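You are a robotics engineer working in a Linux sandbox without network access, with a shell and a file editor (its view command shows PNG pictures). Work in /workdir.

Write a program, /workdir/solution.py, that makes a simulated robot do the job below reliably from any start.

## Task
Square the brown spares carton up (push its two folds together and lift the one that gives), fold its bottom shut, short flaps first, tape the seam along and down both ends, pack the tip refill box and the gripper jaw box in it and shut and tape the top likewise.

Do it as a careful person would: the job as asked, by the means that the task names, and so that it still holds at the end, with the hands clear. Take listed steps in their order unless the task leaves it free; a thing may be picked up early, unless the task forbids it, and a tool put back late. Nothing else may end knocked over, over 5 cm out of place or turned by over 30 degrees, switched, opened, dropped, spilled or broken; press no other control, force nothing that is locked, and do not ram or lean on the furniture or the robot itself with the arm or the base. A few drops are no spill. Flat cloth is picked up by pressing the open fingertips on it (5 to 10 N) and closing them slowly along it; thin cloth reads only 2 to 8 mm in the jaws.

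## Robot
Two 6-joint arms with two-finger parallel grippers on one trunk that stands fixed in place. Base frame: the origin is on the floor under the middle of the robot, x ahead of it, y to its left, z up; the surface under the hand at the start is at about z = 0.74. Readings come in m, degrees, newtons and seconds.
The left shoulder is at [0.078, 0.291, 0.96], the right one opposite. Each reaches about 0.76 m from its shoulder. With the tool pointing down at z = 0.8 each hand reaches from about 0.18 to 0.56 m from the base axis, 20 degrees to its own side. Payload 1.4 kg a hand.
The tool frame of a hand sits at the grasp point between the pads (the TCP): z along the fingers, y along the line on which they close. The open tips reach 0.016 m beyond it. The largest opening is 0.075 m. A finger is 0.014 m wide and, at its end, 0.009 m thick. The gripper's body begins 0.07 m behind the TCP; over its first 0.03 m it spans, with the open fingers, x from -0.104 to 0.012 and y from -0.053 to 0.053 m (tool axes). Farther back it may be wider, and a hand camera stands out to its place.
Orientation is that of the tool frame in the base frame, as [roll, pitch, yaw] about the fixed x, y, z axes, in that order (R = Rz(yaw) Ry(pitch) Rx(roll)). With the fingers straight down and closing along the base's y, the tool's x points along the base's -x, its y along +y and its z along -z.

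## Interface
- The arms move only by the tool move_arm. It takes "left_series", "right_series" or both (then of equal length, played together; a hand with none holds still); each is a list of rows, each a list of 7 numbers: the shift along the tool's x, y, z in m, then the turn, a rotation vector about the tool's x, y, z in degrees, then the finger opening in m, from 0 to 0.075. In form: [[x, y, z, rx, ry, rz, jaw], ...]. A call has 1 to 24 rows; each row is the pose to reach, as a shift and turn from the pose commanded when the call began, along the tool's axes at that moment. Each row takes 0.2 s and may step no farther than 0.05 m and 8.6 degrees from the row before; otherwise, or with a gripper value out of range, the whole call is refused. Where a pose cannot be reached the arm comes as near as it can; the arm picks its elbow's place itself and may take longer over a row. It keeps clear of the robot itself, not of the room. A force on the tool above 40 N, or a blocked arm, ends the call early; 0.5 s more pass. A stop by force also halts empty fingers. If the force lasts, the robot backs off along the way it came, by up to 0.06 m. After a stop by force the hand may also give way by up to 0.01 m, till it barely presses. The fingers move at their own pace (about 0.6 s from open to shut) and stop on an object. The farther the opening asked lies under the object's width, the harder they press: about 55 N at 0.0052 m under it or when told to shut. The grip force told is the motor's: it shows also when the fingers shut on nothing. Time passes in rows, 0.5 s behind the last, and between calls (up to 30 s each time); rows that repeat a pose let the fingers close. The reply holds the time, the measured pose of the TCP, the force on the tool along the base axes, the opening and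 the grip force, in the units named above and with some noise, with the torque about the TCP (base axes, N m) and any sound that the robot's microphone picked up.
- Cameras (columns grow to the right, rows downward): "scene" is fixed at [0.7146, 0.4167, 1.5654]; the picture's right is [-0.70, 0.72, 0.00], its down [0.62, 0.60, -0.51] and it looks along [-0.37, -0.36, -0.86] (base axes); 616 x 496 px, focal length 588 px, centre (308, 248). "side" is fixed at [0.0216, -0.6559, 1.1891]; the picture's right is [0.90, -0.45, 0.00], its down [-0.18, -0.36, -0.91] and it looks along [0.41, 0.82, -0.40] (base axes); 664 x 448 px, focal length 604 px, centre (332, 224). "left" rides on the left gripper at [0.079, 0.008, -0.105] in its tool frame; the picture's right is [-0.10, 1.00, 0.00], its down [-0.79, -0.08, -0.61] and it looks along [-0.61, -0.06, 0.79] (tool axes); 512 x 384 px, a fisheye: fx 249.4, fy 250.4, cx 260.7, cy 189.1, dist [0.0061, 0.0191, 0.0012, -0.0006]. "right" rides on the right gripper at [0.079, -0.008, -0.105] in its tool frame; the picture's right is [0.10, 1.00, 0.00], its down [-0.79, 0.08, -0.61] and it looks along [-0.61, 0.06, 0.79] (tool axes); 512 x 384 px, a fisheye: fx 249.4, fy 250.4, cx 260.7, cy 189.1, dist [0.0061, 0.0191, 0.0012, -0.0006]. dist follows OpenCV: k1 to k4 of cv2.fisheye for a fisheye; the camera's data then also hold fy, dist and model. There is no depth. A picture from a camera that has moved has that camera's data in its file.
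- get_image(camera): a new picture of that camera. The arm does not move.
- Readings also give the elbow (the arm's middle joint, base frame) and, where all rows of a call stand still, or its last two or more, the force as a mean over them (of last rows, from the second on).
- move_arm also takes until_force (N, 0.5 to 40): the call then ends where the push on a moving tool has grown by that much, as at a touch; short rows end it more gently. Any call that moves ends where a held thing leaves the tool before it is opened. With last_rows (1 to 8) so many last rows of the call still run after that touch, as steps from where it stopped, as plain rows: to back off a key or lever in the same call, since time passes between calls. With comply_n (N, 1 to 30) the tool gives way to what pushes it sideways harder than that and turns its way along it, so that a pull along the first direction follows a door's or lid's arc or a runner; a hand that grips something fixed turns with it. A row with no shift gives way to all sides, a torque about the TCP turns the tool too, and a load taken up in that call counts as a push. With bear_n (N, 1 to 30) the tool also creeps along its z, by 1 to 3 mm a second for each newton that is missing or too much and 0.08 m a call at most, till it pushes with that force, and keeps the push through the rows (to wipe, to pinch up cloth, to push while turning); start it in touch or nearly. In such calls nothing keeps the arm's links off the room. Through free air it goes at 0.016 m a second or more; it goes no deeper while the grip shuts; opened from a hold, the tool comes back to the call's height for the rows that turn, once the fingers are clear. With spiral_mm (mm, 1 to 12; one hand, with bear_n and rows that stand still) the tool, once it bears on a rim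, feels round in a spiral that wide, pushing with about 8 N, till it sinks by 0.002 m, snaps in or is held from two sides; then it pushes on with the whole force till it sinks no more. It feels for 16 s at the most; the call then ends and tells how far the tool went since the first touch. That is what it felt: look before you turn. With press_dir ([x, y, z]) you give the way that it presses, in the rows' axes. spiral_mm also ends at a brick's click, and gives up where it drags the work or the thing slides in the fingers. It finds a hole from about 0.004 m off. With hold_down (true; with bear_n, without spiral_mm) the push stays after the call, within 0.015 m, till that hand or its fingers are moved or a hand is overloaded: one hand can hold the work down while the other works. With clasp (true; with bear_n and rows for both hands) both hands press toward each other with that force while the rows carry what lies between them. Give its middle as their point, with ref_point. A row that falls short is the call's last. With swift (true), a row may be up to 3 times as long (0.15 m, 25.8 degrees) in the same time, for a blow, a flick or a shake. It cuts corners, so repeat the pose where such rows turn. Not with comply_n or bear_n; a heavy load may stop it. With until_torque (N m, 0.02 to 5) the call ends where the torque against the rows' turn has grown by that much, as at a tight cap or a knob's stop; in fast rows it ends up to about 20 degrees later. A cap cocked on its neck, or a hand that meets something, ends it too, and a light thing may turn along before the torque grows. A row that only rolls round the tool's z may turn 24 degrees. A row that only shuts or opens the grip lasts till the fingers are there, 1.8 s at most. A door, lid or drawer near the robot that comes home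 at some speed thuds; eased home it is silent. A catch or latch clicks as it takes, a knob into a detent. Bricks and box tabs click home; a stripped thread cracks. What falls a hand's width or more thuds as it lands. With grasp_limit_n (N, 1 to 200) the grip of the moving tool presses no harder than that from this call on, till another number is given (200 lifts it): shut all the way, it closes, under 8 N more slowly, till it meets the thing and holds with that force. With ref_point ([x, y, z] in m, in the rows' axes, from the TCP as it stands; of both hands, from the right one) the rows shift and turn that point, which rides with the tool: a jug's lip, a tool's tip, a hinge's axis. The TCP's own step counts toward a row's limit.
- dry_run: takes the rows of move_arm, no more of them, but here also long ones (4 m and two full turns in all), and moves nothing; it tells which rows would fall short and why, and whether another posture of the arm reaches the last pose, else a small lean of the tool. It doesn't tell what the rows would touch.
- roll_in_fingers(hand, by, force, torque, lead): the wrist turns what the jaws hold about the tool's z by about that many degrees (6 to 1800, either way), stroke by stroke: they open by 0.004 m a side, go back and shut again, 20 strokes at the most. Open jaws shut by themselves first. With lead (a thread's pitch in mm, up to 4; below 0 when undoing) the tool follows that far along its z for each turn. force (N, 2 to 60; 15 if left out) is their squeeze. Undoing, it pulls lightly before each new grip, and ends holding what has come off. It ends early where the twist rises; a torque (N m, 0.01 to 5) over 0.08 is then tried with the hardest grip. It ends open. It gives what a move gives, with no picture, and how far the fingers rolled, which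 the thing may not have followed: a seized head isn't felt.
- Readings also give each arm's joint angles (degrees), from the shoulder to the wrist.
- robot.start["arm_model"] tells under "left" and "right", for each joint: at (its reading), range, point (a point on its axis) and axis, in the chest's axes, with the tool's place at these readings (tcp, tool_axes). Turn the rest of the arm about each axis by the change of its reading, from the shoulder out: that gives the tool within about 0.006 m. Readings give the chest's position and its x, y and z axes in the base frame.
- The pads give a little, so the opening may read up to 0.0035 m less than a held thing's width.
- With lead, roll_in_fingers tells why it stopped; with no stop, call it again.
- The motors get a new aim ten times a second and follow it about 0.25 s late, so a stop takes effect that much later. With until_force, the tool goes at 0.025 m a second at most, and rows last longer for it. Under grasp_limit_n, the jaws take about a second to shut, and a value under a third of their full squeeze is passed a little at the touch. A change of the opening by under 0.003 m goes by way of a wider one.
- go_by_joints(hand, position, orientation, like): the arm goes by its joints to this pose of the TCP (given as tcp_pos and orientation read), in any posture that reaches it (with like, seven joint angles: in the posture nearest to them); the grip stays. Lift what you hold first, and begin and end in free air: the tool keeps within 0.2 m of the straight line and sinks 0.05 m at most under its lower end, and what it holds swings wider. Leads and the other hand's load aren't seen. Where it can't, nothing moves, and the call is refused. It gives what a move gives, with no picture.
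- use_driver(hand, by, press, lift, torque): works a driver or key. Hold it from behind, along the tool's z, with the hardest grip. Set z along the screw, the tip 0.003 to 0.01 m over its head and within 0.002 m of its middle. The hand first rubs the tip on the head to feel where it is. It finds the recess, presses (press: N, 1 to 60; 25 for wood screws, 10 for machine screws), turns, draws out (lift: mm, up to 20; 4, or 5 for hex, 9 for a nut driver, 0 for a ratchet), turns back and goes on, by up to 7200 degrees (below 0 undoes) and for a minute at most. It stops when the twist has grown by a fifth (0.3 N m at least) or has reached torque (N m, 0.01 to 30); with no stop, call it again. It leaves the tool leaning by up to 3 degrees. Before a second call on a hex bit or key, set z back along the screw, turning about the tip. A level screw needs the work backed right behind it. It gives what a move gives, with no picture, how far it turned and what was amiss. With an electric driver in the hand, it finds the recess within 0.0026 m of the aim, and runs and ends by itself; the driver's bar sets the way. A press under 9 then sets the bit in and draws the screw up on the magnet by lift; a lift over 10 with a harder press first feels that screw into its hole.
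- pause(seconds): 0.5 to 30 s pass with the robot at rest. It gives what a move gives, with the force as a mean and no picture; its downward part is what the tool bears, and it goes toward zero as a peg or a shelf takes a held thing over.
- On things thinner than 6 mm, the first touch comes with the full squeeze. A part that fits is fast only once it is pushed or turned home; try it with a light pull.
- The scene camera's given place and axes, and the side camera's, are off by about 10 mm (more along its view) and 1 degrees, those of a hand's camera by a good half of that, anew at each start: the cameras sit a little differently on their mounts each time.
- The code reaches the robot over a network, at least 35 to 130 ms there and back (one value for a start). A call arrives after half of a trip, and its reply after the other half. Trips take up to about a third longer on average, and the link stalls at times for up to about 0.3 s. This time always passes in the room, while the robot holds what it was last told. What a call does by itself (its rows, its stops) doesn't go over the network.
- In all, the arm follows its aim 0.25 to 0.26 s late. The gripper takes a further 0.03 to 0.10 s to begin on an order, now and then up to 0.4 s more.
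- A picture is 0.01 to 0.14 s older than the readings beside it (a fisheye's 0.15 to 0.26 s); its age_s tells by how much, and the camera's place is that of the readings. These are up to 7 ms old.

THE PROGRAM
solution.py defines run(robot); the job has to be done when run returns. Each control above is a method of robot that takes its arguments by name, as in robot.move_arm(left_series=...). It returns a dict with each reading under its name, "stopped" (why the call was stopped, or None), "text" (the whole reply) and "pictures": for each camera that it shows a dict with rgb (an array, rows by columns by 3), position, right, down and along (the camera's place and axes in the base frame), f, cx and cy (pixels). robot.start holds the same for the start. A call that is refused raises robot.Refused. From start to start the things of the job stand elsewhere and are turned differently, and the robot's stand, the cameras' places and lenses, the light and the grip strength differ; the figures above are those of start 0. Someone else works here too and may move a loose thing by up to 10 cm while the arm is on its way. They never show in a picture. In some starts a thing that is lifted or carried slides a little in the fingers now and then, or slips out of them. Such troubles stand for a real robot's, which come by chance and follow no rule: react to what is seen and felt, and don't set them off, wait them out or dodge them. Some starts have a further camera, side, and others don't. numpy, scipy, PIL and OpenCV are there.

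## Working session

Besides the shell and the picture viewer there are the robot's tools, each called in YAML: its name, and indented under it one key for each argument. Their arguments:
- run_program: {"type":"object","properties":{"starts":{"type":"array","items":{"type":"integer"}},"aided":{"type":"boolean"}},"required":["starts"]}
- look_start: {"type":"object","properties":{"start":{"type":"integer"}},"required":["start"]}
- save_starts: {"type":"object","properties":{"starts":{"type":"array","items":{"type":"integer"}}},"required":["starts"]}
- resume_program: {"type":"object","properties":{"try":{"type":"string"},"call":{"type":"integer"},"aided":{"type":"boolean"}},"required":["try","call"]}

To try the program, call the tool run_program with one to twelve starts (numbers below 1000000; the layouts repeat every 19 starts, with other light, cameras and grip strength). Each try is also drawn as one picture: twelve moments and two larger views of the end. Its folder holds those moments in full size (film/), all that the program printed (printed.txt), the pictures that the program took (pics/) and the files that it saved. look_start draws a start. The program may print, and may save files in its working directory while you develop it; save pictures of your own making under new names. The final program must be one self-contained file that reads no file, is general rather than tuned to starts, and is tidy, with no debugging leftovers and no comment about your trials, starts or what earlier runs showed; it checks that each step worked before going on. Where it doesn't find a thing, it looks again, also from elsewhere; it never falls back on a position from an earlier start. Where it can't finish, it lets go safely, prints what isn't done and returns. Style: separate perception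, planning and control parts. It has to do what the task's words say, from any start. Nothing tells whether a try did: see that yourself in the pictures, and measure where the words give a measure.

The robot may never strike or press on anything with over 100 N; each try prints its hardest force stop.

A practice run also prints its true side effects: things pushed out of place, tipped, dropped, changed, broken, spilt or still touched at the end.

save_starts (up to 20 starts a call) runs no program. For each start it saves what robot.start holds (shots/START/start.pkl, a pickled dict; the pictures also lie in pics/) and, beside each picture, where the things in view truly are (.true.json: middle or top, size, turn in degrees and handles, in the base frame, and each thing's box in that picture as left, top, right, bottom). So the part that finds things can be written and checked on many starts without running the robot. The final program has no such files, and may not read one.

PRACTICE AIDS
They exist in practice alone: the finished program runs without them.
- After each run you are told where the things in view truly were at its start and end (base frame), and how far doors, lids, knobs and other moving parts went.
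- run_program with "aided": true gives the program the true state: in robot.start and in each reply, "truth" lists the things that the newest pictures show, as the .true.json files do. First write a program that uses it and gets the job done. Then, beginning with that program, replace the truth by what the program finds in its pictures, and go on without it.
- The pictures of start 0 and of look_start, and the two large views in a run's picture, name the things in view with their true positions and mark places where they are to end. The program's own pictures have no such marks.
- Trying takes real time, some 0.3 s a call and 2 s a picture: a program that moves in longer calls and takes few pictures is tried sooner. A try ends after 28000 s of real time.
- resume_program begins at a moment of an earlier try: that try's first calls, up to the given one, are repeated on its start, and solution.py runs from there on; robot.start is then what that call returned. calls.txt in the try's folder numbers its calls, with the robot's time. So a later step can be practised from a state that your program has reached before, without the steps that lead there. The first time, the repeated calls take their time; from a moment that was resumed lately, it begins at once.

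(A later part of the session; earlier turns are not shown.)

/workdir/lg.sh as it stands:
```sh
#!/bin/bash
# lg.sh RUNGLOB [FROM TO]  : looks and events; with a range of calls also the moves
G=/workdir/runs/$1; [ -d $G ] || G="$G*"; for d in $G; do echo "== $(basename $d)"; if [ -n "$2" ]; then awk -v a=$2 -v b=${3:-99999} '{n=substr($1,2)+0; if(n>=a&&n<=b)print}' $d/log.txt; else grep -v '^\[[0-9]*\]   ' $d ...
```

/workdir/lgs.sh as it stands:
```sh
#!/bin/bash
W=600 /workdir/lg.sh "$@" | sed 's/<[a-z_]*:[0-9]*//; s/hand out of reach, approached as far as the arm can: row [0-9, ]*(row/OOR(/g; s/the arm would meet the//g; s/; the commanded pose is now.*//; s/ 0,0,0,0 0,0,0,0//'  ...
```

```bash
cd /workdir; cat s/c_perception.py
```

```text
# ======================================================================================================
# Perception
# ======================================================================================================

# Hue and saturation are the angle and the length of (log R/G, log G/B), with the table taken as a grey of 120.
# The contrast is the mix of red, green and blue that falls at the edge of a patch.
Colour = namedtuple('Colour', 'hue saturation brightness contrast')
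ANY = (-np.inf, np.inf)
COLOURS = {'card': Colour((38, 72), (0.31, 1.1), (28, 999), (1, 0, -1)),
           'tape': Colour((42, 72), (0.62, 1.3), (28, 999), (1, 0, -1)),
           'yellow': Colour((74, 105), (0.2, 9), (28, 999), (1, 0, -1)),
           'blue': Colour((-175, -100), (0.18, 9), (28, 999), (-1, 0, 1)),
           'paper': Colour((0, 110), (0.04, 0.25), (160, 999), (0.5, 0.2, 0)),
           'finger': Colour(ANY, (0, 0.25), (0, 85), (-0.3, -0.3, -0.3))}
VEIL_STEP = 4                               # pixels between the rays that trace what hides a thing


def sample(image, pixels):
    """The image's values at a table of pixel positions."""
    return cv2.remap(image, pixels.astype(np.float32), None, cv2.INTER_LINEAR, borderMode=cv2.BORDER_REPLICATE)


def nearest_solid(solids, origin, rays):
    return np.min([np.full(len(rays), np.inf)] + [solid.entry(T, origin, rays) for solid, T in solids], axis=0)


def nearest_sphere(spheres, origin, rays):
    centres = spheres[:, :3] - origin
    along = rays @ centres.T
    chord = spheres[:, 3] ** 2 - (centres ** 2).sum(axis=1) + along ** 2
    return np.where((chord > 0) & (along > 0), along - np.sqrt(abs(chord)), np.inf).min(axis=1)


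def camera_pose(data):
    return pose(axes(data['along'], np.array(data['right'])), data['position'])


class Picture:
    """A picture with its lens, the camera's pose, how well that is known, and where the robot hides the room."""

    def __init__(self, data, T, slack, robot, earlier_gains=()):
        self.data, self.T, self.slack = data, T, np.repeat(slack, 3)
        self.focal = np.array([data['f'], data.get('fy', data['f'])])
        self.centre = np.array([data['cx'], data['cy']])
        self.fisheye = np.r_[data['dist'][::-1], 1] if 'dist' in data else None
        rgb = cv2.GaussianBlur(data['rgb'].astype(np.float32), (0, 0), 0.7) + 3
        self.size = np.array(rgb.shape[1::-1])
        self.grid = np.stack(np.meshgrid(*(np.arange(0, n + VEIL_STEP, VEIL_STEP) for n in self.size)), axis=-1)
        self.veil = self._trace(robot)
        self.all_gains = [*earlier_gains, *self._table_gains(rgb)]
        gains = np.float32(self.all_gains or [(1, 1, 1)])
        self.gains = np.median(gains / gains[:, 1:2], axis=0) * gains[-1, 1]    # a camera's cast stays, its exposure changes
        self.rgb = rgb * self.gains
        red, green, blue = cv2.split(self.rgb)
        self.brightness = np.maximum(red, blue)
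        self.saturation, hue = cv2.cartToPolar(np.log(red / green), np.log(green / blue), angleInDegrees=True)
        self.hue, self._masks = wrapped(hue), {}

    def _trace(self, robot):
        rays, origin = self.rays(self.grid.reshape(-1, 2)), self.T[:3, 3]
        robot = robot[length(robot[:, :3] - origin) > robot[:, 3] + 0.028] * [1, 1, 1, 1.2] + [0, 0, 0, 0.004 + self.slack[0]]
        depth = np.minimum(nearest_sphere(robot, origin, rays), nearest_solid(ROBOT_STAND, origin, rays))
        return cv2.erode(np.minimum(depth, 9).reshape(self.grid.shape[:2]), np.ones((3, 3)))

    def _table_gains(self, rgb):
        points = np.array(list(product(np.arange(0.22, 0.56, 0.01), np.arange(-0.5, 0.5, 0.01), [TABLE])))
        colours = sample(rgb, self.project(points)[None])[0][self.sees(points)]
        tints = np.log(colours / colours[:, 1:2])
        grey = colours[(abs(tints).max(axis=1) < 0.2) & (colours[:, 1] > 50)]
        return [120 / np.median(grey, axis=0)] if len(grey) > 150 else []

    def seen_from(self, T, slack=None):
        """The same picture with another pose of its camera."""
        other = copy.copy(self)
        other.T, other.slack = T, self.slack if slack is None else np.repeat(slack, 3)
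        return other

    def project(self, points):
        local = (points - self.T[:3, 3]) @ self.T[:3, :3]
        if self.fisheye is None:
            return local[:, :2] / np.maximum(local[:, 2:], 1e-3) * self.focal + self.centre
        angle = np.minimum(np.arctan2(length(local[:, :2]), local[:, 2]), 1.7)
        radius = angle * np.polyval(self.fisheye, angle ** 2)
        return unit(local[:, :2]) * radius[:, None] * self.focal + self.centre

    def rays(self, pixels):
        flat = (pixels - self.centre) / self.focal
        if self.fisheye is None:
            return unit(np.c_[flat, np.ones(len(flat))]) @ self.T[:3, :3].T
        angle = radius = length(flat)
        for _ in range(8):
            angle = radius / np.polyval(self.fisheye, angle ** 2)
        return np.c_[unit(flat) * np.sin(angle)[:, None], np.cos(angle)] @ self.T[:3, :3].T

    def sees(self, points, veil=None):
        """Which points lie in the picture and before the veil."""
        pixels = self.project(points)
        inside = ((pixels > 4) & (pixels < self.size - 5)).all(axis=1)
        column, row = np.where(inside, np.round(pixels.T / VEIL_STEP), 0).astype(int)
        return inside & ((self.veil if veil is None else veil)[row, column] > length(points - self.T[:3, 3]))

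    def mask(self, colour):
        if colour not in self._masks:
            measures = zip((self.hue, self.saturation, self.brightness), COLOURS[colour])
            self._masks[colour] = np.float32(np.all([(low <= m) & (m < high) for m, (low, high) in measures], axis=0))
        return self._masks[colour]

    def evidence(self, colour):
        """An image that is 1 on patches of a colour, with the labels on them, and -1 on bare grey."""
        patches = self.mask(colour).astype(np.uint8)
        if colour == 'paper':
            patches = cv2.morphologyEx(patches, cv2.MORPH_CLOSE, np.ones((15, 15)))
        elif colour != 'card':
            joined = cv2.dilate(cv2.medianBlur(patches, 3), np.ones((7, 7)))
            for outline in cv2.findContours(joined, cv2.RETR_EXTERNAL, cv2.CHAIN_APPROX_SIMPLE)[0]:
                cv2.fillConvexPoly(joined, cv2.convexHull(outline), 1)
            patches = cv2.erode(joined, np.ones((7, 7)))
        return np.float32(np.where(patches, 1, np.where((self.saturation < 0.13) & (self.brightness < 165), -1, -0.1)))


def marks_of(thing):
    """The points along all edges of a thing."""
    return np.vstack([apply(T, solid.marks) for solid, T in thing.solids()])


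def blends(colour, background):
    """Whether an edge of this colour can't be trusted against that background."""
    return background in (None, colour) or (colour in ('card', 'paper') and background != 'blue')


def outline(picture, thing, others):
    """The marks of a thing that the picture should show against a background of another colour.

    Gives their numbers, the directions that lead out of the thing at them, and their colours.
    """
    origin, solids = picture.T[:3, 3], thing.solids()
    numbers, points, outward, colours, first = [], [], [], [], 0
    for solid, T in solids:
        facing = solid.normals @ apply(inv(T), origin) > solid.offsets
        rim = np.flatnonzero((facing[solid.mark_faces].sum(axis=1) == 1) & (solid.colour is not None))
        points.append(apply(T, solid.marks[rim]))
        out = unit(np.cross(points[-1] - origin, solid.mark_directions[rim] @ T[:3, :3].T))
        bulge = solid.normals[solid.mark_faces[rim]].sum(axis=1) @ T[:3, :3].T
        outward.append(out * np.sign((out * bulge).sum(axis=1))[:, None])
        numbers.append(first + rim)
        colours += [solid.colour] * len(rim)
        first += len(solid.marks)
    numbers, points, outward, colours = *map(np.concatenate, (numbers, points, outward)), np.array(colours)
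    distance = length(points - origin)
    pixel = outward * (distance / picture.focal[0])[:, None]
    inner, near, outer = (unit(points + k * pixel - origin) for k in (-3, 0.2, 4))
    around = solids_of(others)
    free = picture.sees(points) & (nearest_solid(around, origin, inner) > distance)
    for solid, T in solids + around:
        met = np.minimum(solid.entry(T, origin, near), solid.entry(T, origin, outer))
        blending = np.isin(colours, [colour for colour in COLOURS if blends(colour, solid.colour)])
        free &= np.where(blending, met == np.inf, met > distance - 0.004)
    return numbers[free], outward[free], colours[free]


def find_edges(picture, points, outward, colours, window):
    """Looks across an outline for where its colour ends.

    Gives how many pixels farther out that is (nan if it isn't found), and the pixels that a point's shift
    along each axis is worth.
    """
    pixels = picture.project(points)
    slopes = np.stack([picture.project(points + 1e-5 * axis) - pixels for axis in (X, Y, Z)], axis=2) / 1e-5
    along = np.einsum('nij,nj->ni', slopes, np.cross(outward, points - picture.T[:3, 3]))
    across = unit(np.c_[-along[:, 1], along[:, 0]])
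    worth = np.einsum('ni,nij->nj', across, slopes)
    sign = np.sign((worth * outward).sum(axis=1))[:, None]
    steps = np.arange(-window - 3.5, window + 3.6, 0.5)
    lines = pixels[:, None] + (sign * across)[:, None] * steps[None, :, None]
    fall, own = np.zeros(lines.shape[:2]), np.zeros(lines.shape[:2], bool)
    for colour in set(colours):
        rows = colours == colour
        contrast = sample(picture.rgb, lines[rows]) @ COLOURS[colour].contrast
        fall[rows] = np.roll(contrast, 2, axis=1) - np.roll(contrast, -2, axis=1)
        own[rows] = sample(picture.mask(colour), lines[rows]) > 0.5
    peak = (fall >= np.roll(fall, 1, axis=1)) & (fall > np.roll(fall, -1, axis=1)) & (fall > 7)
    peak &= (np.roll(own, 2, axis=1) | np.roll(own, 5, axis=1)) & ~np.roll(own, -6, axis=1)
    peak &= (abs(steps) <= window) & ((lines > 3) & (lines < picture.size - 4)).all(axis=2)
    best = np.where(peak, fall / (1 + (2 * steps / window) ** 2), 0).argmax(axis=1).clip(1, len(steps) - 2)
    rows = np.arange(len(points))
    before, at, after = (fall[rows, best + k] for k in (-1, 0, 1))
    fine = 0.25 * (before - after) / np.minimum(before - 2 * at + after, -1e-6)
    return np.where(peak[rows, best], steps[best] + fine, np.nan), sign * worth


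def camera_effects(picture, points, worth):
    """By how many pixels each point crosses its edge as the camera shifts or turns by its slack."""
    R, levers = picture.T[:3, :3], points - picture.T[:3, 3]
    return -np.c_[worth @ R, np.radians(np.cross(levers, worth) @ R)] * picture.slack


def robust_step(effects, misses, scales, state):
    """The step that takes up most of the misses, heedless of wild ones, while it keeps the state near zero."""
    step = np.zeros(len(state))
    for relax in (4, 2, 1, 1, 1):
        weights = 1 / ((relax * scales) ** 2 + (misses - effects @ step) ** 2)
        information = effects.T @ (weights[:, None] * effects)
        step = np.linalg.solve(information + np.eye(len(state)), effects.T @ (weights * misses) - state)
    return step, information


Fit = namedtuple('Fit', 'things cameras found expected scatter information')


def fit(pictures, things, freedoms, others=(), reach=0.025):
    """Lays the outlines of things on their edges in the pictures.

    freedoms gives for each thing the names of what may change, with how far each is thought to be off.
    The pose of each camera gives way too, as far as its slack allows.
    """
    pictures = [copy.copy(picture) for picture in pictures]
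    spreads = np.concatenate([list(free.values()) for free in freedoms] + [p.slack for p in pictures])
    starts = np.cumsum([0] + [len(free) for free in freedoms] + [6] * len(pictures))
    guesses, cameras, state = things, [p.T for p in pictures], np.zeros(len(spreads))
    for span in (reach, reach, reach / 2, reach / 4, 0, 0):
        rows, misses, owners, scales = [], [], [], []
        expected = np.zeros(len(things))
        for i, (thing, free) in enumerate(zip(things, freedoms)):
            marks = marks_of(thing)
            motions = [(marks_of(thing.nudged({name: 1e-3 * far})) - marks) / 1e-3 for name, far in free.items()]
            for j, picture in enumerate(pictures, len(things)):
                numbers, outward, colours = outline(picture, thing, [*others, *things[:i], *things[i + 1:]])
                if len(numbers) < 4:
                    continue
                distance = np.median(length(marks[numbers] - picture.T[:3, 3]))
                window = int(np.clip(span * picture.focal[0] / distance, 3, 45))
                miss, worth = find_edges(picture, marks[numbers], outward, colours, window)
                row = np.zeros((len(numbers), len(state)))
                for k, motion in enumerate(motions):
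                    row[:, starts[i] + k] = (worth * motion[numbers]).sum(axis=1)
                row[:, starts[j]:starts[j + 1]] = camera_effects(picture, marks[numbers], worth)
                seen = np.isfinite(miss)
                expected[i] += len(miss)
                rows.append(row[seen])
                misses.append(miss[seen])
                owners.append(np.full(seen.sum(), i))
                scales.append(np.full(seen.sum(), max(0.7, window / 5)))
        if not rows:
            return Fit(guesses, cameras, expected, expected, np.inf, np.zeros((len(state),) * 2))
        rows, misses, owners, scales = map(np.concatenate, (rows, misses, owners, scales))
        step, information = robust_step(rows, misses, scales, state)
        state = state + step
        changes = np.split(state * spreads, starts[1:-1])
        things = [guess.nudged(dict(zip(free, change))) for guess, free, change in zip(guesses, freedoms, changes)]
        for picture, T, change in zip(pictures, cameras, changes[len(things):]):
            picture.T = T @ twist(change)
    found = np.bincount(owners[abs(misses - rows @ step) < 1.5], minlength=len(things))
    scatter = length(spreads[:2] * np.sqrt(np.diag(np.linalg.inv(information + np.eye(len(state))))[:2]))
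    return Fit(things, [p.T for p in pictures], found, expected, scatter, information / np.outer(spreads, spreads))


def search(pictures, thing, others, region, yaws, count=3):
    """Tries a resting thing at all places of a region, turned by each yaw; gives where it covers its colours best."""
    cell, border = 0.005, 64
    xs, ys = (np.arange(low - border * cell, high + border * cell, cell) for low, high in region)
    floor = np.stack(np.meshgrid(xs, ys, indexing='ij'), axis=-1).reshape(-1, 2)
    points, colours = [], []
    for solid, T in thing.solids():
        if solid.colour:
            middle = solid.corners.mean(axis=0)
            for share, every in ((0.92, 3), (0.55, 6)):
                points.append(apply(T, middle + share * (solid.marks[::every] - middle)))
                colours += [solid.colour] * len(points[-1])
    points = np.vstack(points) - thing.T[:3, 3] * [1, 1, 0]
    storey = 0.01 if np.ptp(points[:, 2]) < 0.08 else 0.025
    layers = list(zip(colours, TABLE + storey * np.round((points[:, 2] - TABLE) / storey)))
    maps = {layer: np.zeros((len(xs), len(ys)), np.float32) for layer in layers}
    around = solids_of(others)
    for picture in pictures:
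        hidden = nearest_solid(around, picture.T[:3, 3], picture.rays(picture.grid.reshape(-1, 2)))
        veil = np.minimum(picture.veil, hidden.reshape(picture.veil.shape))
        evidence = {colour: np.where(cv2.resize(hidden.reshape(veil.shape), picture.size) < 9, 0, 1).astype(np.float32)
                    * picture.evidence(colour) for colour in set(colours)}
        for (colour, height), layer in maps.items():
            spots = np.c_[floor, np.full(len(floor), height)]
            values = sample(evidence[colour], picture.project(spots).reshape(*layer.shape, 2))
            layer += values * picture.sees(spots, veil).reshape(layer.shape)
    scores = np.zeros((len(yaws), len(xs) - 2 * border, len(ys) - 2 * border), np.float32)
    for score, yaw in zip(scores, yaws):
        for layer, (i, j) in zip(layers, border + np.round((points @ rot(Z, yaw).T)[:, :2] / cell).astype(int)):
            score += maps[layer][i:i + score.shape[0], j:j + score.shape[1]]
    places = []
    while len(places) < count and scores.max() > 0.15 * len(points):
        k, i, j = np.unravel_index(scores.argmax(), scores.shape)
        places.append(thing.at(pose(rot(Z, yaws[k]) @ thing.T[:3, :3], [xs[i + border], ys[j + border], 0])))
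        scores[abs(wrapped(yaws - yaws[k], thing.period)) < 20, max(i - 5, 0):i + 6, max(j - 5, 0):j + 6] = 0
    return places


def cover(picture, carton, others):
    """How many of the rays that should meet the carton show card, less those that don't."""
    origin, rays = picture.T[:3, 3], picture.rays(picture.grid.reshape(-1, 2))
    free = np.minimum(picture.veil.ravel(), nearest_solid(solids_of(others), origin, rays))
    return (2 * sample(picture.mask('card'), picture.grid).ravel() - 1)[nearest_solid(carton.solids(), origin, rays) < free].sum()


def with_short_flaps(pictures, carton, guesses, others):
    """Short flaps show too few edges to be measured: each gets its first guessed angle, unless another fits clearly better."""
    for flap in product(ENDS, HANDS):
        choices = [carton.at(angles={flap: angle}) for angle in dict.fromkeys(guess.angles[flap] for guess in guesses)]
        carton = choices[0] if len(choices) == 1 else max(choices, key=lambda choice: 12 * (choice is choices[0]) + sum(
            cover(picture, choice, others) for picture in pictures))
    return carton


def locate(pictures, guesses, others, region=None, turn=180):
    """Finds a thing in the pictures, at one of the guessed poses or else anywhere in a region.

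    Gives the thing as it fits best and a verdict: 'seen', 'hidden' if the pictures can't tell, or 'lost'.
    """
    def merit(result):
        """Of fits that look alike, the first is preferred, and then the nearest to a guess of the same posture."""
        T = result.things[0].T
        way = min(length((T - guess.T)[:3, 3]) + length((T - guess.T)[2, :3]) for guess in guesses)
        return 2 * result.found[0] - result.expected[0] - 100 * way + 15 * (result is results[0])

    def share(result):
        return result.found[0] / max(result.expected[0], 1)

    results = [fit(pictures, [guess], [guess.freedoms()], others) for guess in guesses]
    if region is not None and (share(max(results, key=merit)) < 0.75 or max(results, key=merit).found[0] < 25):
        for guess in guesses:
            yaws = np.arange(-min(turn, guess.period / 2), min(turn, guess.period / 2), 6.0)
            results += [fit(pictures, [place], [place.freedoms()], others)
                        for place in search(pictures, guess, others, region, yaws)]
    best = max(results, key=merit)
    if best.found[0] >= 25 and share(best) >= 0.6 and best.scatter < max(0.009, 2 * min(p.slack[0] for p in pictures)):
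        if isinstance(best.things[0], Carton):
            return with_short_flaps(list(map(Picture.seen_from, pictures, best.cameras)), best.things[0], guesses, others), 'seen'
        return best.things[0], 'seen'
    return guesses[0], 'lost' if results[0].expected[0] >= 25 and share(results[0]) < 0.6 else 'hidden'


def seen_grasp(picture, mount, thing, grasp):
    """How a hand truly holds a thing, going by the thing's first solid in that hand's picture."""
    solid, T = thing.parts()[0]
    held = Thing(thing.name, [(solid, inv(grasp) @ T)]).at(resting=False)
    result = fit([picture.seen_from(mount, (0.001, 0.2))], [held], [IN_FINGERS], reach=0.015)
    return grasp @ inv(result.things[0].T) if result.found[0] >= max(12, 0.55 * result.expected[0]) else grasp


def in_view(picture, points, solids):
    origin = picture.T[:3, 3]
    return picture.sees(points) & (nearest_solid(solids, origin, unit(points - origin)) > length(points - origin) - 0.012)


def taped_shares(pictures, carton, others):
    """How much tape shows on the left wall, the seam and the right wall; nan where no picture can tell.

    Tape is known as a band of its width whose colour differs from that of the board on both sides of it.
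    """
    rim, solids, shares = carton.rim(), solids_of([carton, *others]), []
    pictures = [picture.seen_from(T) for picture, T in zip(pictures, fit(pictures, [carton], [{}], others).cameras)]
    wall = np.c_[np.full(10, LONG / 2 + BOARD), np.zeros(10), np.linspace(-0.008, -0.03, 10)]
    for line, out in ((wall * [-1, 1, 1], -X), (np.linspace([-0.09, 0, BOARD], [0.09, 0, BOARD], 19), Z), (wall, X)):
        votes = np.full((1 + len(pictures), len(line)), -1)
        lanes = [apply(rim, line + across * Y) for across in np.linspace(-0.042, 0.042, 29)]
        for vote, picture in zip(votes, pictures):
            seen = np.all([in_view(picture, lane, solids) for lane in lanes[::7]], axis=0)
            seen &= unit(picture.T[:3, 3] - lanes[14]) @ rim[:3, :3] @ out > 0.25
            colours = np.log(sample(picture.rgb, np.array([picture.project(lane) for lane in lanes])))
            near, far = colours[4:13] - colours[:9], colours[16:25] - colours[20:]
            steps = (near * far).sum(axis=2) / np.maximum(length(near), length(far)).clip(1e-3)
            vote[seen] = (steps.max(axis=0) > 0.055)[seen]
        votes = votes.max(axis=0)
        shares.append(votes[votes >= 0].mean() if (votes >= 0).mean() > 0.5 else np.nan)
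    return np.array(shares)


def shows_inside(picture, carton, box):
    """Whether the box's colour shows within the carton's walls."""
    points = np.array(list(product(np.arange(-0.1, 0.1, 0.002), np.arange(-0.066, 0.066, 0.002), [-0.055])))
    pixels = picture.project(points := apply(carton.rim(), points))
    return (sample(picture.mask(box.colour), pixels[None])[0] * in_view(picture, points, carton.solids())).mean() > 0.01


Sighting = namedtuple('Sighting', 'camera q T information')
JOINT_SCATTER = np.array([0.15, 0.2, 0.2, 0.4, 0.4, 0.5])
SCENE_SLACK = (0.012, 1.1)


def sight(picture, carton, camera, q=None):
    """Where a camera stands relative to the carton, going by its picture alone; None if that shows too little."""
    result = fit([picture], [carton], [{}], reach=0.04)
    if result.found[0] < max(100 if q is None else 40, 0.7 * result.expected[0]):
        return None
    return Sighting(camera, q, inv(carton.T) @ result.cameras[0], result.information)


# Stretches of an open finger's outline as its own camera sees them, and the side on which the finger ends.
FINGER_EDGES = [((-0.0268, 0.0406, 0.0055), (-0.0434, 0.0406, -0.0205), -Y),
                ((0.0015, 0.0453, 0.0095), (0.0035, 0.0469, -0.0085), Y),
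                ((0.0045, 0.0497, -0.0185), (0.0065, 0.0574, -0.0425), Y)]


def sight_fingers(picture, hand):
    """Where a hand's camera sits on the tool, going by the open fingers in a picture whose pose is the mount."""
    points, outward = [], []
    for (start, end, side), mirror in product(FINGER_EDGES, ([1, 1, 1], [1, -1, 1])):
        points.append(np.linspace(start, end, 10) * mirror)
        out = unit(np.cross(points[-1] - picture.T[:3, 3], points[-1][-1] - points[-1][0]))
        outward.append(out * np.sign(out @ (side * mirror))[:, None])
    points, outward, mount, state = np.vstack(points), np.vstack(outward), picture.T, np.zeros(6)
    for window in (16, 10, 5, 3, 3):
        misses, worth = find_edges(picture, points, outward, np.full(len(points), 'finger'), window)
        seen = np.isfinite(misses)
        effects = camera_effects(picture, points, worth)[seen]
        step, information = robust_step(effects, misses[seen], max(0.7, window / 5), state)
        state = state + step
        picture.T = mount @ twist(state * picture.slack)
    if (abs(misses[seen]) < 1).sum() < 0.7 * len(points):
        return None
    return Sighting(hand, None, picture.T, information / np.outer(picture.slack, picture.slack))


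def calibrate(kinematics, mounts, sightings, carton):
    """Finds the errors of the joint readings and the cameras' mounts from sightings of the carton and the fingers.

    Gives the offsets of each arm's joints, the true mount of each camera, and the carton where it truly lies.
    """
    spreads = np.r_[0.05, 0.05, 5, np.repeat(SCENE_SLACK, 3), np.tile([1.5] * 6 + [0.006] * 3 + [0.5] * 3, 2)]
    weights = []
    for seen in sightings:
        scatter = np.linalg.inv(seen.information + np.diag(np.repeat([0.1, 20.0], 3) ** -2))
        scatter += np.diag(np.repeat([0.0008, 0.1], 3) ** 2)
        if seen.q is not None:
            T = kinematics[seen.camera].forward(seen.q) @ mounts[seen.camera]
            effects = np.array([untwist(inv(T) @ kinematics[seen.camera].forward(seen.q + step) @ mounts[seen.camera])
                                for step in np.diag(JOINT_SCATTER)])
            scatter += effects.T @ effects
        weights.append(np.linalg.cholesky(np.linalg.inv(scatter)).T)

    def unpack(state):
        place, scene, left, left_mount, right, right_mount = np.split(state * spreads, [3, 9, 15, 21, 27])
        errors = {'scene': scene, 'left': left_mount, 'right': right_mount}
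        return ({'left': left, 'right': right}, {camera: T @ twist(errors[camera]) for camera, T in mounts.items()},
                pose(rot(Z, place[2]) @ carton.T[:3, :3], carton.T[:3, 3] + [*place[:2], 0]))

    def misses(state):
        offsets, cameras, place = unpack(state)
        out = [state]
        for seen, weight in zip(sightings, weights):
            T = cameras[seen.camera]
            if seen.q is not None:
                T = inv(place) @ kinematics[seen.camera].forward(seen.q + offsets[seen.camera]) @ T
            elif seen.camera == 'scene':
                T = inv(place) @ T
            miss = weight @ untwist(inv(seen.T) @ T)
            out.append(miss / (1 + miss @ miss / 25) ** 0.25)
        return np.concatenate(out)

    offsets, cameras, place = unpack(least_squares(misses, np.zeros(len(spreads)), ftol=1e-4).x)
    return offsets, cameras, carton.at(place)


class Cameras:
    """Takes pictures, each with the best knowledge of where its camera stands."""

    def __init__(self, robot, arms):
        self.robot, self.arms = robot, arms
        self.told = {name: camera_pose(robot.start['pictures'][name]) for name in ('scene', *HANDS)}
        self.told.update({hand: inv(arm.reading) @ self.told[hand] for hand, arm in arms.items()})
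        self.mounts, self.gains = dict(self.told), dict.fromkeys(self.told, ())
        self.slack = {'scene': SCENE_SLACK, **dict.fromkeys(HANDS, (0.012, 2.5))}

    def take(self, name):
        """A picture; one from a hand is taken again as long as that hand sways."""
        arm = self.arms.get(name)
        for _ in range(5):
            data = self.robot.get_image(camera=name)['pictures'][name]
            if not arm:
                break
            before = arm.reading
            arm.read_pose(camera_pose(data) @ inv(self.told[name]))
            if np.less(apart(before, arm.reading), (0.002, 0.6)).all():
                break
        T = self.mounts[name]
        robot = np.vstack([each.kinematics.spheres(each.q, each.width) for each in self.arms.values()])
        picture = Picture(data, arm.T @ T if arm else T, self.slack[name], robot, self.gains[name])
        self.gains[name] = picture.all_gains
        return picture

    def sight_fingers(self, hand, pictures):
        """In the median of many pictures the room blurs away and the fingers stay."""
        data = {**pictures[0].data, 'rgb': np.median([p.data['rgb'] * p.gains for p in pictures], axis=0)}
        nothing = np.array([[0, 0, -9, 0]])
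        return sight_fingers(Picture(data, self.mounts[hand], (0.007, 0.5), nothing), hand)

    def adopt(self, mounts, sighted):
        self.mounts = mounts
        self.slack.update({name: (0.0015, 0.12) if name == 'scene' else (0.002, 0.5) for name in sighted})
```

```bash
cd /workdir; cat s/e_control.py; cat dev.py | head -150; cat t/env.py
```

```text
# ======================================================================================================
# Control
# ======================================================================================================

STIFFNESS = np.array([75.0, 85, 80, 10, 12, 10])            # N m for each radian
FRICTION = np.array([0.35, 1.1, 1.0, 1.35, 1.15, 1.35])     # how far each joint trails its command
BACKLASH = np.array([0.15, 0, 0, 0.5, 0.35, 0.65])          # how far each joint trails its reading
SETTLED = np.array([0.17, 0.2, 0.2, 0.4, 0.4, 0.9])
ROW_TIME, ROW_SHIFT, ROW_TURN, ROWS = 0.2, 0.047, 8.2, 24

Load = namedtuple('Load', 'name grasp grip origin')


class Interrupted(Exception):
    """A motion was stopped, or something isn't as expected; the step may be tried again."""


class Arm:
    """What is known of one arm. Commands lead the aim by what the soft joints lose to friction and load."""

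    def __init__(self, name, start):
        self.name = name
        self.kinematics = Kinematics(start['arm_model'][name], np.array(start['chest position']))
        self.offsets, self.load = np.zeros(6), None
        self.read(start)
        self.jaw = JAW_OPEN
        self.forget_command()

    def read(self, reply):
        orientation = Rotation.from_euler('xyz', reply[self.name + '_orientation'], degrees=True).as_matrix()
        self.q_read = np.array(reply[self.name + '_joint angles'])[JOINTS]
        self.read_pose(pose(orientation, reply[self.name + '_tcp_pos']))
        self.width = reply[self.name + '_grip_width']

    def read_pose(self, T):
        self.reading, self.q_read = T, self.kinematics.inverse(T, self.q_read, 3)[0]

    @property
    def q(self):
        return self.q_read + self.offsets - BACKLASH * self.ways

    @property
    def T(self):
        return self.kinematics.forward(self.q)

    def forget_command(self):
        """After a stop the robot's commanded pose is the one that it reads."""
        self.ways, self.wrench, self.trim = np.zeros((3, 6))
        self.commanded, self.aim, self.q_aim = self.reading, self.T, self.q

    def set_offsets(self, offsets):
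        self.q_aim, self.offsets = self.q_aim + offsets - self.offsets, offsets
        self.aim = self.kinematics.forward(self.q_aim)

    def spheres(self, q, whole=False):
        """The arm's spheres in a posture, with those of what it holds."""
        spheres = self.kinematics.spheres(q, self.jaw)[:None if whole else -UPPER_ARM]
        if self.load is None:
            return spheres
        return np.vstack([spheres, placed_spheres(self.kinematics.forward(q) @ inv(self.load.grasp), self.load.grip.spheres)])

    def command_for(self, T, wrench):
        """Takes a new aim and gives the pose to command for it."""
        q = self.kinematics.inverse(T, self.q_aim)[0]
        self.ways = np.clip(self.ways + (q - self.q_aim) / 0.4, -1, 1)
        self.q_aim, self.aim, self.wrench = q, T, wrench
        if self.load is not None:
            lever = apply(T @ inv(self.load.grasp), self.load.grip.balance) - T[:3, 3]
            wrench = wrench + np.r_[Z, np.cross(lever, Z)] * self.load.grip.weight
        lead = np.degrees(self.kinematics.jacobian(q)[1].T @ wrench / STIFFNESS) + (FRICTION + BACKLASH) * self.ways
        q = q - self.offsets + lead + self.trim
        return self.kinematics.forward(np.clip(q, self.kinematics.low + 2, self.kinematics.high - 2))

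    def nudge(self):
        """The pose to command so that the joints make up what they miss; one that turns back is led gently."""
        miss = self.q_aim - self.q
        way = np.where(abs(miss) > SETTLED, np.sign(miss), 0)
        self.trim = np.where(way * self.ways > 0.9, self.trim + 0.8 * miss, np.where(way, -0.45 * FRICTION * way, self.trim))
        self.ways = np.where(way, way, self.ways)
        return self.command_for(self.aim, self.wrench)

    def error(self):
        """How far the fingertips are from their aim."""
        return apply(self.T, 0.014 * Z) - apply(self.aim, 0.014 * Z)


class Rig:
    """Moves both arms through aims."""

    def __init__(self, robot):
        self.robot, self.sounds, self.adrift, self.chance = robot, '', set(), np.random.default_rng(0)
        self.arms = {hand: Arm(hand, robot.start) for hand in HANDS}

    def _take(self, reply):
        self.sounds += str(reply.get('heard', ''))
        for arm in self.arms.values():
            arm.read(reply)

    def heard(self):
        """The sounds since this was last asked."""
        sounds, self.sounds = self.sounds, ''
        return sounds

    def move(self, left=None, right=None, speed=0.15, turn=None, rows=1, hold=0, by_joints=False, **options):
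        """Takes each hand through its poses or aims in step with the other; every leg lasts so many rows or more."""
        paths = {hand: [aim if isinstance(aim, Aim) else Aim(aim) for aim in (path if isinstance(path, list) else [path])]
                 for hand, path in zip(HANDS, (left, right)) if path is not None}
        turn = turn or np.clip(40 * speed, 2, 6)
        plan = {hand: [] for hand in paths}
        for i in range(max(map(len, paths.values()))):
            legs = {hand: self._leg(self.arms[hand], path[min(i, len(path) - 1)], by_joints) for hand, path in paths.items()}
            count = max(rows, *(int(np.ceil(max(shift / speed / ROW_TIME, bend / turn, change / 4) - 0.01))
                                for _, shift, bend, change in legs.values()))
            for hand, (along, *_) in legs.items():
                arm = self.arms[hand]
                plan[hand] += [(arm.command_for(*along(k / count)), arm.jaw) for k in range(1, count + 1)]
        self._play({hand: steps + steps[-1:] * hold for hand, steps in plan.items()}, **options)

    def move_both(self, pairs, **options):
        self.move(*map(list, zip(*pairs)), **options)

    @staticmethod
    def _leg(arm, aim, by_joints):
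        """A function that gives pose and wrench along the way to an aim; its length, its turn and its change of force."""
        start, first, q = arm.aim, arm.wrench, arm.q_aim
        end = start if aim.T is None else aim.T
        last = np.r_[aim.force, np.cross(end[:3, :3] @ aim.at, aim.force)]
        shift, bend = apart(start, end)
        swing = arm.kinematics.solve(end, q)[0] - q if by_joints else np.zeros(6)
        if aim.jaw is not None:
            arm.jaw = aim.jaw
        if shift > 0.004 or bend > 2:
            arm.trim = np.zeros(6)

        def along(share):
            T = arm.kinematics.forward(q + swing * share) if by_joints and share < 1 else between(start, end, share)
            return T, first + (last - first) * share

        return along, shift, max(bend, abs(swing).max()), length((last - first)[:3])

    def _play(self, plan, **options):
        rows, before = {hand: [] for hand in plan}, {hand: self.arms[hand].commanded for hand in plan}
        for steps in zip(*plan.values()):
            spans = [apart(before[hand], T) for hand, (T, _) in zip(plan, steps)]
            count = int(max(max(shift / ROW_SHIFT, bend / ROW_TURN) for shift, bend in spans)) + 1
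            for hand, (T, jaw) in zip(plan, steps):
                rows[hand] += [(between(before[hand], T, k / count), jaw) for k in range(1, count + 1)]
                before[hand] = T
        for first in range(0, max(map(len, rows.values())), ROWS):
            series = {}
            for hand in rows:
                arm, part = self.arms[hand], rows[hand][first:first + ROWS]
                series[hand + '_series'] = [[*untwist(inv(arm.commanded) @ T).tolist(), float(np.clip(jaw, 0, JAW_OPEN))]
                                            for T, jaw in part]
                arm.commanded = part[-1][0]
            reply = self.robot.move_arm(**series, **options)
            self._take(reply)
            if reply['stopped']:
                self._restart(HANDS, 'now the measured one' not in reply['stopped'])
                raise Interrupted(reply['stopped'])
            if 'out of reach' in reply['text']:
                miss = max(length(self.arms[hand].error()) for hand in plan)
                self._restart(plan, True)
                if miss > 0.015:
                    raise Interrupted('a pose was out of reach')
                return

    def _restart(self, hands, in_doubt):
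        """After a call that ended early, goes on from where the hands are; that is only roughly what is commanded."""
        for hand in hands:
            self.arms[hand].forget_command()
            self.adrift.add(hand)
        if in_doubt:
            self.anchor()

    def anchor(self):
        """Where a commanded pose is in doubt, commands the hand's aim outright."""
        for arm in map(self.arms.get, sorted(self.adrift)):
            T = arm.command_for(arm.aim, arm.wrench)
            orientation = Rotation.from_matrix(T[:3, :3]).as_euler('xyz', degrees=True)
            try:
                self._take(self.robot.go_by_joints(hand=arm.name, position=T[:3, 3].tolist(),
                                                   orientation=orientation.tolist(),
                                                   like=np.insert(arm.q_read, 2, 0).tolist()))
            except self.robot.Refused:
                continue
            arm.commanded = T
            self.adrift.remove(arm.name)

    def settle(self, *hands):
        """Nudges free hands till they are within 2 mm of their aims."""
        for _ in range(3):
            plan = {arm.name: [(arm.nudge(), arm.jaw)] for arm in map(self.arms.get, hands) if length(arm.error()) > 0.002}
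            if plan:
                self._play(plan)

    def travel(self, space, left=None, right=None):
        """Takes the hands to their aims through free air, one after the other."""
        goals = {hand: aim if isinstance(aim, Aim) else Aim(aim) for hand, aim in zip(HANDS, (left, right))
                 if aim is not None}
        goals = {hand: aim for hand, aim in goals.items() if aim.jaw is not None or not np.allclose(aim.T, self.arms[hand].aim)}
        self.anchor()
        while goals:
            routes = {}
            for hand, aim in goals.items():
                arm = self.arms[hand]
                arm.jaw = arm.jaw if aim.jaw is None else aim.jaw
                routes[hand] = route(arm, self.arms[OTHER[hand]], aim.T, space, self.chance)
                if routes[hand][0] <= 0:
                    break
            hand = min(routes, key=lambda name: routes[name][0])
            del goals[hand]
            self.move(**{hand: routes[hand][1]}, speed=0.15 if self.arms[hand].load else 0.2, by_joints=True,
                      hold=int(not goals))
        self.adrift.update(hand for hand, aim in zip(HANDS, (left, right))
                           if aim is not None and length(self.arms[hand].error()) > 0.016)
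        self.anchor()

    def pause(self, seconds):
        self._take(self.robot.pause(seconds=seconds))


# ---- DEV ----
import pickle, sys, time, glob, os, re
np.set_printoptions(precision=1, suppress=True, linewidth=200)
LOG = open('log.txt', 'w')
def where():
    f, out = sys._getframe(1), []
    while f:
        if isinstance(f.f_locals.get('self'), Workplace) and f.f_code.co_name not in ('attempt', '<lambda>', 'find_', '<listcomp>'):
            out.append(f'{f.f_code.co_name}:{f.f_lineno - JOB0}')
        f = f.f_back
    return '<'.join(out[:2])
def log(*a, loud=False):
    print(f'[{SPY.n}]', *a, file=LOG, flush=True)
    if loud: print(f'[{SPY.n}]', *a)
def mm(v): return np.round(1000 * np.asarray(v)).astype(int)
class Spy:
    def __init__(s, robot):
        s.robot, s.start, s.Refused, s.n, s.t, s.truth, s.job, s.looks = robot, robot.start, robot.Refused, 0, robot.start['t'], {}, None, 0
        s.last, s.moved = robot.start, 0
    def __getattr__(s, name):
        def call(**kw):
            s.n += 1
            r = getattr(s.robot, name)(**kw); s.t = r.get('t', s.t)
            for t in r.get('truth', ()): s.truth[t['name'].replace('brown spares carton', 'c').strip()] = dict(t, n=s.n)
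            if name != 'get_image': s.last = r; s.moved = s.n
            return r
        return call
def true_thing(thing):
    t = {k: v for k, v in SPY.truth.items() if v['n'] >= SPY.moved}
    if thing.name == CARTON:
        best = None
        if thing.angles['wall'] < 5 and 'c' in t: return thing.laid(level(t['c']['centre'], wrapped(t['c']['yaw'] + 90, 180) - 90), 2)
        for flip in (0, 1):
            nm = lambda w: FACING[w] if flip else w
            ends = dict(zip(ENDS, ('top', 'bottom') if flip else ('bottom', 'top'))); A = {}
            for w in ('left', 'right', 'back'):
                if f'c {w} wall' in t: A['wall'] = t[f'c {w} wall']['now'] if (w != 'back') != flip else 180 - t[f'c {w} wall']['now']
            names = []
            for w in ('front', 'back', 'left', 'right'):
                names.append('c' if nm(w) == 'front' else f'c {nm(w)} wall')
                for e in ENDS:
                    names.append(f'c {nm(w)} {ends[e]} flap')
                    if names[-1] in t: A[e, w] = t[names[-1]]['now']
            c = thing.at(np.eye(4), False, A); pairs = [(T[:3, 3], t[n]['centre']) for (_, T), n in zip(c.solids(), names) if n in t]
            if len(pairs) < 4: return None
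            P, Q = map(np.array, zip(*pairs)); R = Rotation.align_vectors(Q - Q.mean(0), P - P.mean(0))[0].as_matrix()
            c = c.at(pose(R, Q.mean(0) - R @ P.mean(0)))
            if best is None or apart(c.T, thing.T)[1] < apart(best.T, thing.T)[1]: best = c
        return best
    g = t.get('blue tape gun' if thing.name == GUN else thing.name)
    if g is None: return None
    if thing.name == GUN:
        a = thing.T[:3, :3] @ [-0.03, 0.09, 0]; b = np.array(g['handles'][0]) - g['centre']
        R = Rotation.align_vectors([unit(b)], [unit(a)])[0].as_matrix() @ thing.T[:3, :3]
        return thing.at(pose(R, np.array(g['centre']) - R @ [0.031, 0.147, 0]), False)
    if thing.name == LEAFLET: return thing.at(level(g['centre'], g['yaw']))
    return thing.at(level(g['centre'], yaw_of(thing.T) + wrapped(g['yaw'] - yaw_of(thing.T), 180)), False)
def tell(t):
    s = f'{mm(t.T[:3, 3])} y{yaw_of(t.T):.0f}'
    if t.name == CARTON:
        s += f" up{t.T[2, 2]:.1f} w{t.angles['wall']:.0f} " + ' '.join(','.join(f'{t.angles[e, w]:.0f}' for w in WALLS) for e in ENDS)
    return s
class Keeper(pickle.Pickler):
    def persistent_id(s, o):
        if o is SPY: return 'SPY'
        if isinstance(o, type) and globals().get(o.__name__) is o and o.__module__ == Job.__module__: return o.__name__
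class Loader(pickle.Unpickler):
    def persistent_load(s, n): return globals()[n]
def keep(name, o):
    with open(name, 'wb') as f: Keeper(f).dump(o)
_init = Picture.__init__
def init(self, *a): _init(self, *a); self.args = a
Picture.__init__ = init
_locate = locate
def locate(pictures, guesses, others, *a):
    t0 = time.process_time(); thing, verdict = _locate(pictures, guesses, others, *a); t0 = time.process_time() - t0
    true = true_thing(thing); r = LASTFIT.get(id(thing)); SPY.looks += 1; LASTFIT.clear()
    keep(f'look{SPY.looks:03d}.pkl', dict(pictures=[p.args for p in pictures], guesses=guesses, others=others, more=a, thing=thing, true=true, where=where(), truth=SPY.truth))
    s = f'L{SPY.looks} {where()} {thing.name} {verdict} ' + (f'{r.found[0]:.0f}/{r.expected[0]:.0f} s{min(99, 1000 * r.scatter):.1f} ' if r else '') + f'{t0:.0f}s {tell(thing)}'
    if true:
        true = true.at(getattr(SPY.job, 'bias', np.eye(4)) @ true.T, False)
        s += f' err {mm((thing.T - true.T)[:3, 3])} {apart(thing.T, true.T)[1]:.1f}' + (' true' + tell(true).split(' up')[1][4:] if thing.name == CARTON and true.angles['wall'] > 5 else '')
    log(s); return thing, verdict
LASTFIT = {}; _fit = fit
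def fit(*a, **k):
    r = _fit(*a, **k); LASTFIT[id(r.things[0])] = r; return r
_calibrate = calibrate
def calibrate(kin, mounts, sightings, carton):
    r = _calibrate(kin, mounts, sightings, carton); true = true_thing(r[2]); keep('calib.pkl', (mounts, sightings, carton, true))
    if true: SPY.job.bias = r[2].T @ inv(true.T)
    log('calib', ''.join(s.camera[0].upper() if s.q is None else s.camera[0] for s in sightings), *r[0].values(), *[untwist(inv(mounts[k]) @ r[1][k]) * [1e3, 1e3, 1e3, 1, 1, 1] for k in mounts], 'err', true and mm((r[2].T - true.T)[:3, 3]))
    return r
MOVES = []
_play = Rig._play
def play(self, plan, **k):
    try: _play(self, plan, **k)
    finally:
        x = [l for l in SPY.last['text'].split('\n') if not l.startswith(('left_', 'right_', 'chest', 't:', 'left joints', 'right joints', 'stop'))]
        log(' ', where(), *[f"{h[0]} e{mm(a.error())} w{1000 * a.width:.0f} F{np.round(SPY.last[h + '_ft_force']).astype(int)}" for h in plan for a in [self.arms[h]]], *x, truth_now())
        w = where().split(':')[0]
        MOVES.extend(dict(n=SPY.n, h=h, w=where(), q=a.q, aim=a.q_aim, ways=a.ways, trim=a.trim, wrench=a.wrench, load=a.load and a.load.name, F=SPY.last[h + '_ft_force'], rows=len(plan[h])) for h in plan for a in [self.arms[h]])
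        if w in globals().get('WATCH', {}):
            for cam in WATCH[w]:
                try: cv2.imwrite(f'w{SPY.n:04d}_{cam}.jpg', SPY.robot.get_image(camera=cam)['pictures'][cam]['rgb'][..., ::-1]); SPY.n += 1
                except Exception: pass
def truth_now():
    if CARTON not in SPY.job.things: return ''
    t = true_thing(SPY.job.things[CARTON].at(resting=False, angles={'wall': max(6, SPY.job.things[CARTON].angles['wall'])}))
    if t is None: return ''
    T = getattr(SPY.job, 'bias', np.eye(4)) @ t.T
    s = f"| {mm(T[:3, 3])} y{yaw_of(T):.0f} r{np.degrees(np.arctan2(T[2, 1], T[2, 2])):.0f} p{np.degrees(np.arcsin(T[2, 0])):.0f} w{t.angles['wall']:.0f} " + ','.join(f"{t.angles['upper', w]:.0f}" for w in WALLS)
    same, SPY.told = s == SPY.__dict__.get('told', ''), s
    return '' if same else s
Rig._play = play
_route = route
def route(*a, **k):
    r = _route(*a, **k)
    if r[0] > 0.005: log('route lack', a[0].name, mm(r[0]), where())
    return r
_Int = Interrupted.__init__
def Int(self, *a):
    _Int(self, *a); log('INTERRUPTED', where(), str(a[0])[:110], loud=True); SPY.ints = SPY.__dict__.get('ints', 0) + 1
    if SPY.ints > globals().get('INTS', 3): raise SystemExit
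Interrupted.__init__ = Int
_find = Workplace.find
def find_(self, *a, **k):
    r = _find(self, *a, **k); keep(f'state{SPY.n:04d}.pkl', (SPY.t, SPY.step, self)); return r
Workplace.find = find_
_attempt = Workplace.attempt
def attempt(self, step, *a):
    SPY.step += 1; SPY.job = self
    if SPY.step < SPY.first: return
    log('STEP', self.steps()[SPY.step][0], f'{SPY.t:.0f}s cpu {time.process_time():.0f}'); keep(f'state{SPY.n:04d}.pkl', (SPY.t, SPY.step, self))
    if SPY.step > globals().get('LAST', 99): raise SystemExit
    return _attempt(self, step, *a)
Workplace.attempt = attempt
_run, _Job = run, Job
def run(robot):
    global SPY
    SPY = Spy(robot); SPY.step, SPY.first = -1, 0
    if robot.start['t'] > 0:
        SPY.start = dict(robot.start)
        _, SPY.first, job = Loader(open(glob.glob(f'/workdir/runs/{RESUME[0]}*/state{RESUME[1]:04d}.pkl')[0], 'rb')).load(); SPY.n = RESUME[1]
        for arm in job.arms.values(): arm.read(robot.start)
        Job.__init__ = lambda self, robot: (self.__dict__.update(job.__dict__), globals().get('on_resume', lambda j: 0)(self))[0]
    try: _run(SPY)
    except SystemExit: pass
    keep('moves.pkl', MOVES)
import re,sys,glob,pickle,time,json,os; sys.path.insert(0,'/workdir')
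for f in sorted(glob.glob('/workdir/s/[a-z]_*.py')): exec(compile(open(f).read(),f,'exec'))
from util import load,truth,sheet
from PIL import Image
np.set_printoptions(precision=1,suppress=True,linewidth=190)
S0=load(0); K={h:Kinematics(S0['arm_model'][h],np.array(S0['chest position'])) for h in HANDS}
def robot_spheres(r): return np.vstack([K[h].spheres(np.array(r[h+'_joint angles'])[JOINTS],r[h+'_grip_width']) for h in HANDS])
def overlay(p,rgb,things,scale=1,all=False):
    im=cv2.resize(rgb,None,fx=scale,fy=scale,interpolation=cv2.INTER_CUBIC)
    for t in things:
        n,o,c=outline(p,t,[x for x in things if x is not t]); M=marks_of(t)
        if all:
            for q in p.project(M): cv2.circle(im,tuple(np.round((q+.5)*scale-.5).astype(int)),0,(0,255,255),-1)
        if len(n)<1: continue
        m,_=find_edges(p,M[n],o,c,3)
        for q,k in zip(p.project(M[n]),m): cv2.circle(im,tuple(np.round((q+.5)*scale-.5).astype(int)),1,(0,255,0) if abs(k)<1.5 else (255,0,0),-1)
    return im
def true_things(t):
    out={}
    if 'brown spares carton' in t:
        c=t['brown spares carton']; yaw=c['yaw']; yaw=wrapped(yaw+90,180)-90
        if 'brown spares carton right wall' in t: d=np.subtract(t['brown spares carton right wall']['centre'],c['centre']); yaw=np.degrees(np.arctan2(d[1],d[0]))
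        out['carton']=Carton().at(level(c['centre'],yaw)@pose(p=[0.07,0,0])@LYING)
    for n,s,c in(('tip refill box',(0.135,0.052,0.042),'yellow'),('gripper jaw box',(0.125,0.05,0.036),'blue')):
        if n in t: out[n]=Box(n,s,c).at(level(t[n]['centre'],t[n]['yaw']))
    if 'blue tape gun' in t: g=t['blue tape gun']; out['tape gun']=tape_gun().at(level(g['centre'],g['yaw']+82)@pose(p=[-0.031,-0.147,0]))
    if 'leaflet' in t: out['leaflet']=leaflet().at(level(t['leaflet']['centre'],t['leaflet']['yaw']))
    return out

G1=np.ones(3,np.float32)
def err(a,b): d=a.T[:3,3]-b.T[:3,3]; return f"{1000*d[0]:.0f},{1000*d[1]:.0f},{wrapped(yaw_of(a.T)-yaw_of(b.T),a.period):.0f}"
class Loader(pickle.Unpickler):
    def persistent_load(s,n): return globals().get(n)
def ld(run,name): return Loader(open(glob.glob(f'/workdir/runs/{run}*/{name}.pkl')[0],'rb')).load()
def look(run,n):
    D=ld(run,f'look{n:03d}'); D["P"]=[Picture(*a[:4],list(np.reshape(a[4],(-1,3))) if len(a)>4 else ()) for a in D["pictures"]]; return D
def mm(v): return np.round(1000*np.asarray(v)).astype(int)
def show(D,things=None,gain=1.3,crop=(100,400,100,500)):
    things=things or [D['thing']]; r=fit(D['P'],things[:1],[things[0].freedoms()],D['others']); ims=[]
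    for p,T in zip(D['P'],r.cameras):
        p=copy.copy(p); p.T=T; im=overlay(p,np.clip(p.rgb*gain,0,255).astype(np.uint8),list(r.things)+things[1:]+list(D['others']))
        if im.shape[0]>400: a,b,c,d=crop; im=cv2.resize(im[a:b,c:d],(512,384))
        ims.append(im)
    while len(ims)%3 and len(ims)>3: ims.append(ims[0]*0)
    Image.fromarray(np.vstack([np.hstack(ims[i:i+3]) for i in range(0,len(ims),3)])).save('/workdir/tmp/a.png'); return r
```

```bash
cd /workdir; export OMP_NUM_THREADS=1; C=190 ./lgs.sh 067_start21 | tail -14; ls runs/067_start21 | head -50 | tr '\n' ' '
```

```text
[3] L1 find:69 carton seen 2s [383 -126 746] y-90 up0.0 w2 err [-7 -6 0] 0.1
[8] L2 find:69 carton seen 0s [392 -121 746] y-90 up0.0 w2 err [2 -1 0] 0.4
[75] L3 find:69 carton seen 1s [394 -122 746] y-90 up0.0 w2 err [4 -2 0] 0.3
[75] calib lllllllllLrrrrrrrrrR [0.7 -0.5 1.5 0.8 -0.7 1.6] [-1. -0. 1.2 3.3 0.7 2.5] [0. 0. 0. 0. 0. 0.] [-2. -1.5 -4.4 0. 0.3 0.3] [0.1 1.3 -7.9 0.2 0.1 0. ] err [-15 -6 0]
[75] STEP find the other things 118s cpu 28
[85] L4 find:69 leaflet seen 569/572 s2.1 4s [702 -138 741] y-91 err [3 -3 0] 0.2
[85] L5 find:69 tape gun seen 290/326 s3.6 8s [280 -631 769] y-0
[85] L6 find:69 tip refill box seen 168/210 s3.2 5s [470 196 761] y-54 err [-10 -2 0] 0.0
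[85] L7 find:69 gripper jaw box lost 4s [500 -300 758] y0 err [-11 189 0] 30.4
[85] route lack left 34 view:58
[90] L8 find:69 gripper jaw box lost 6s [500 -300 758] y0 err [-11 189 0] 30.4
[95] L9 find:69 gripper jaw box lost 7s [500 -300 758] y0 err [-11 189 0] 30.4
[100] L10 find:69 gripper jaw box lost 10s [500 -300 758] y0 err [-11 189 0] 30.4
[104] END 217s cpu 79
calib.pkl calls.txt film film.png log.txt look001.pkl look002.pkl look003.pkl look004.pkl look005.pkl look006.pkl look007.pkl look008.pkl look009.pkl look010.pkl moves.pkl pics printed.txt solution.py state0000.pkl state0003.pkl state0008.pkl state0075.pkl state0085.pkl 
```

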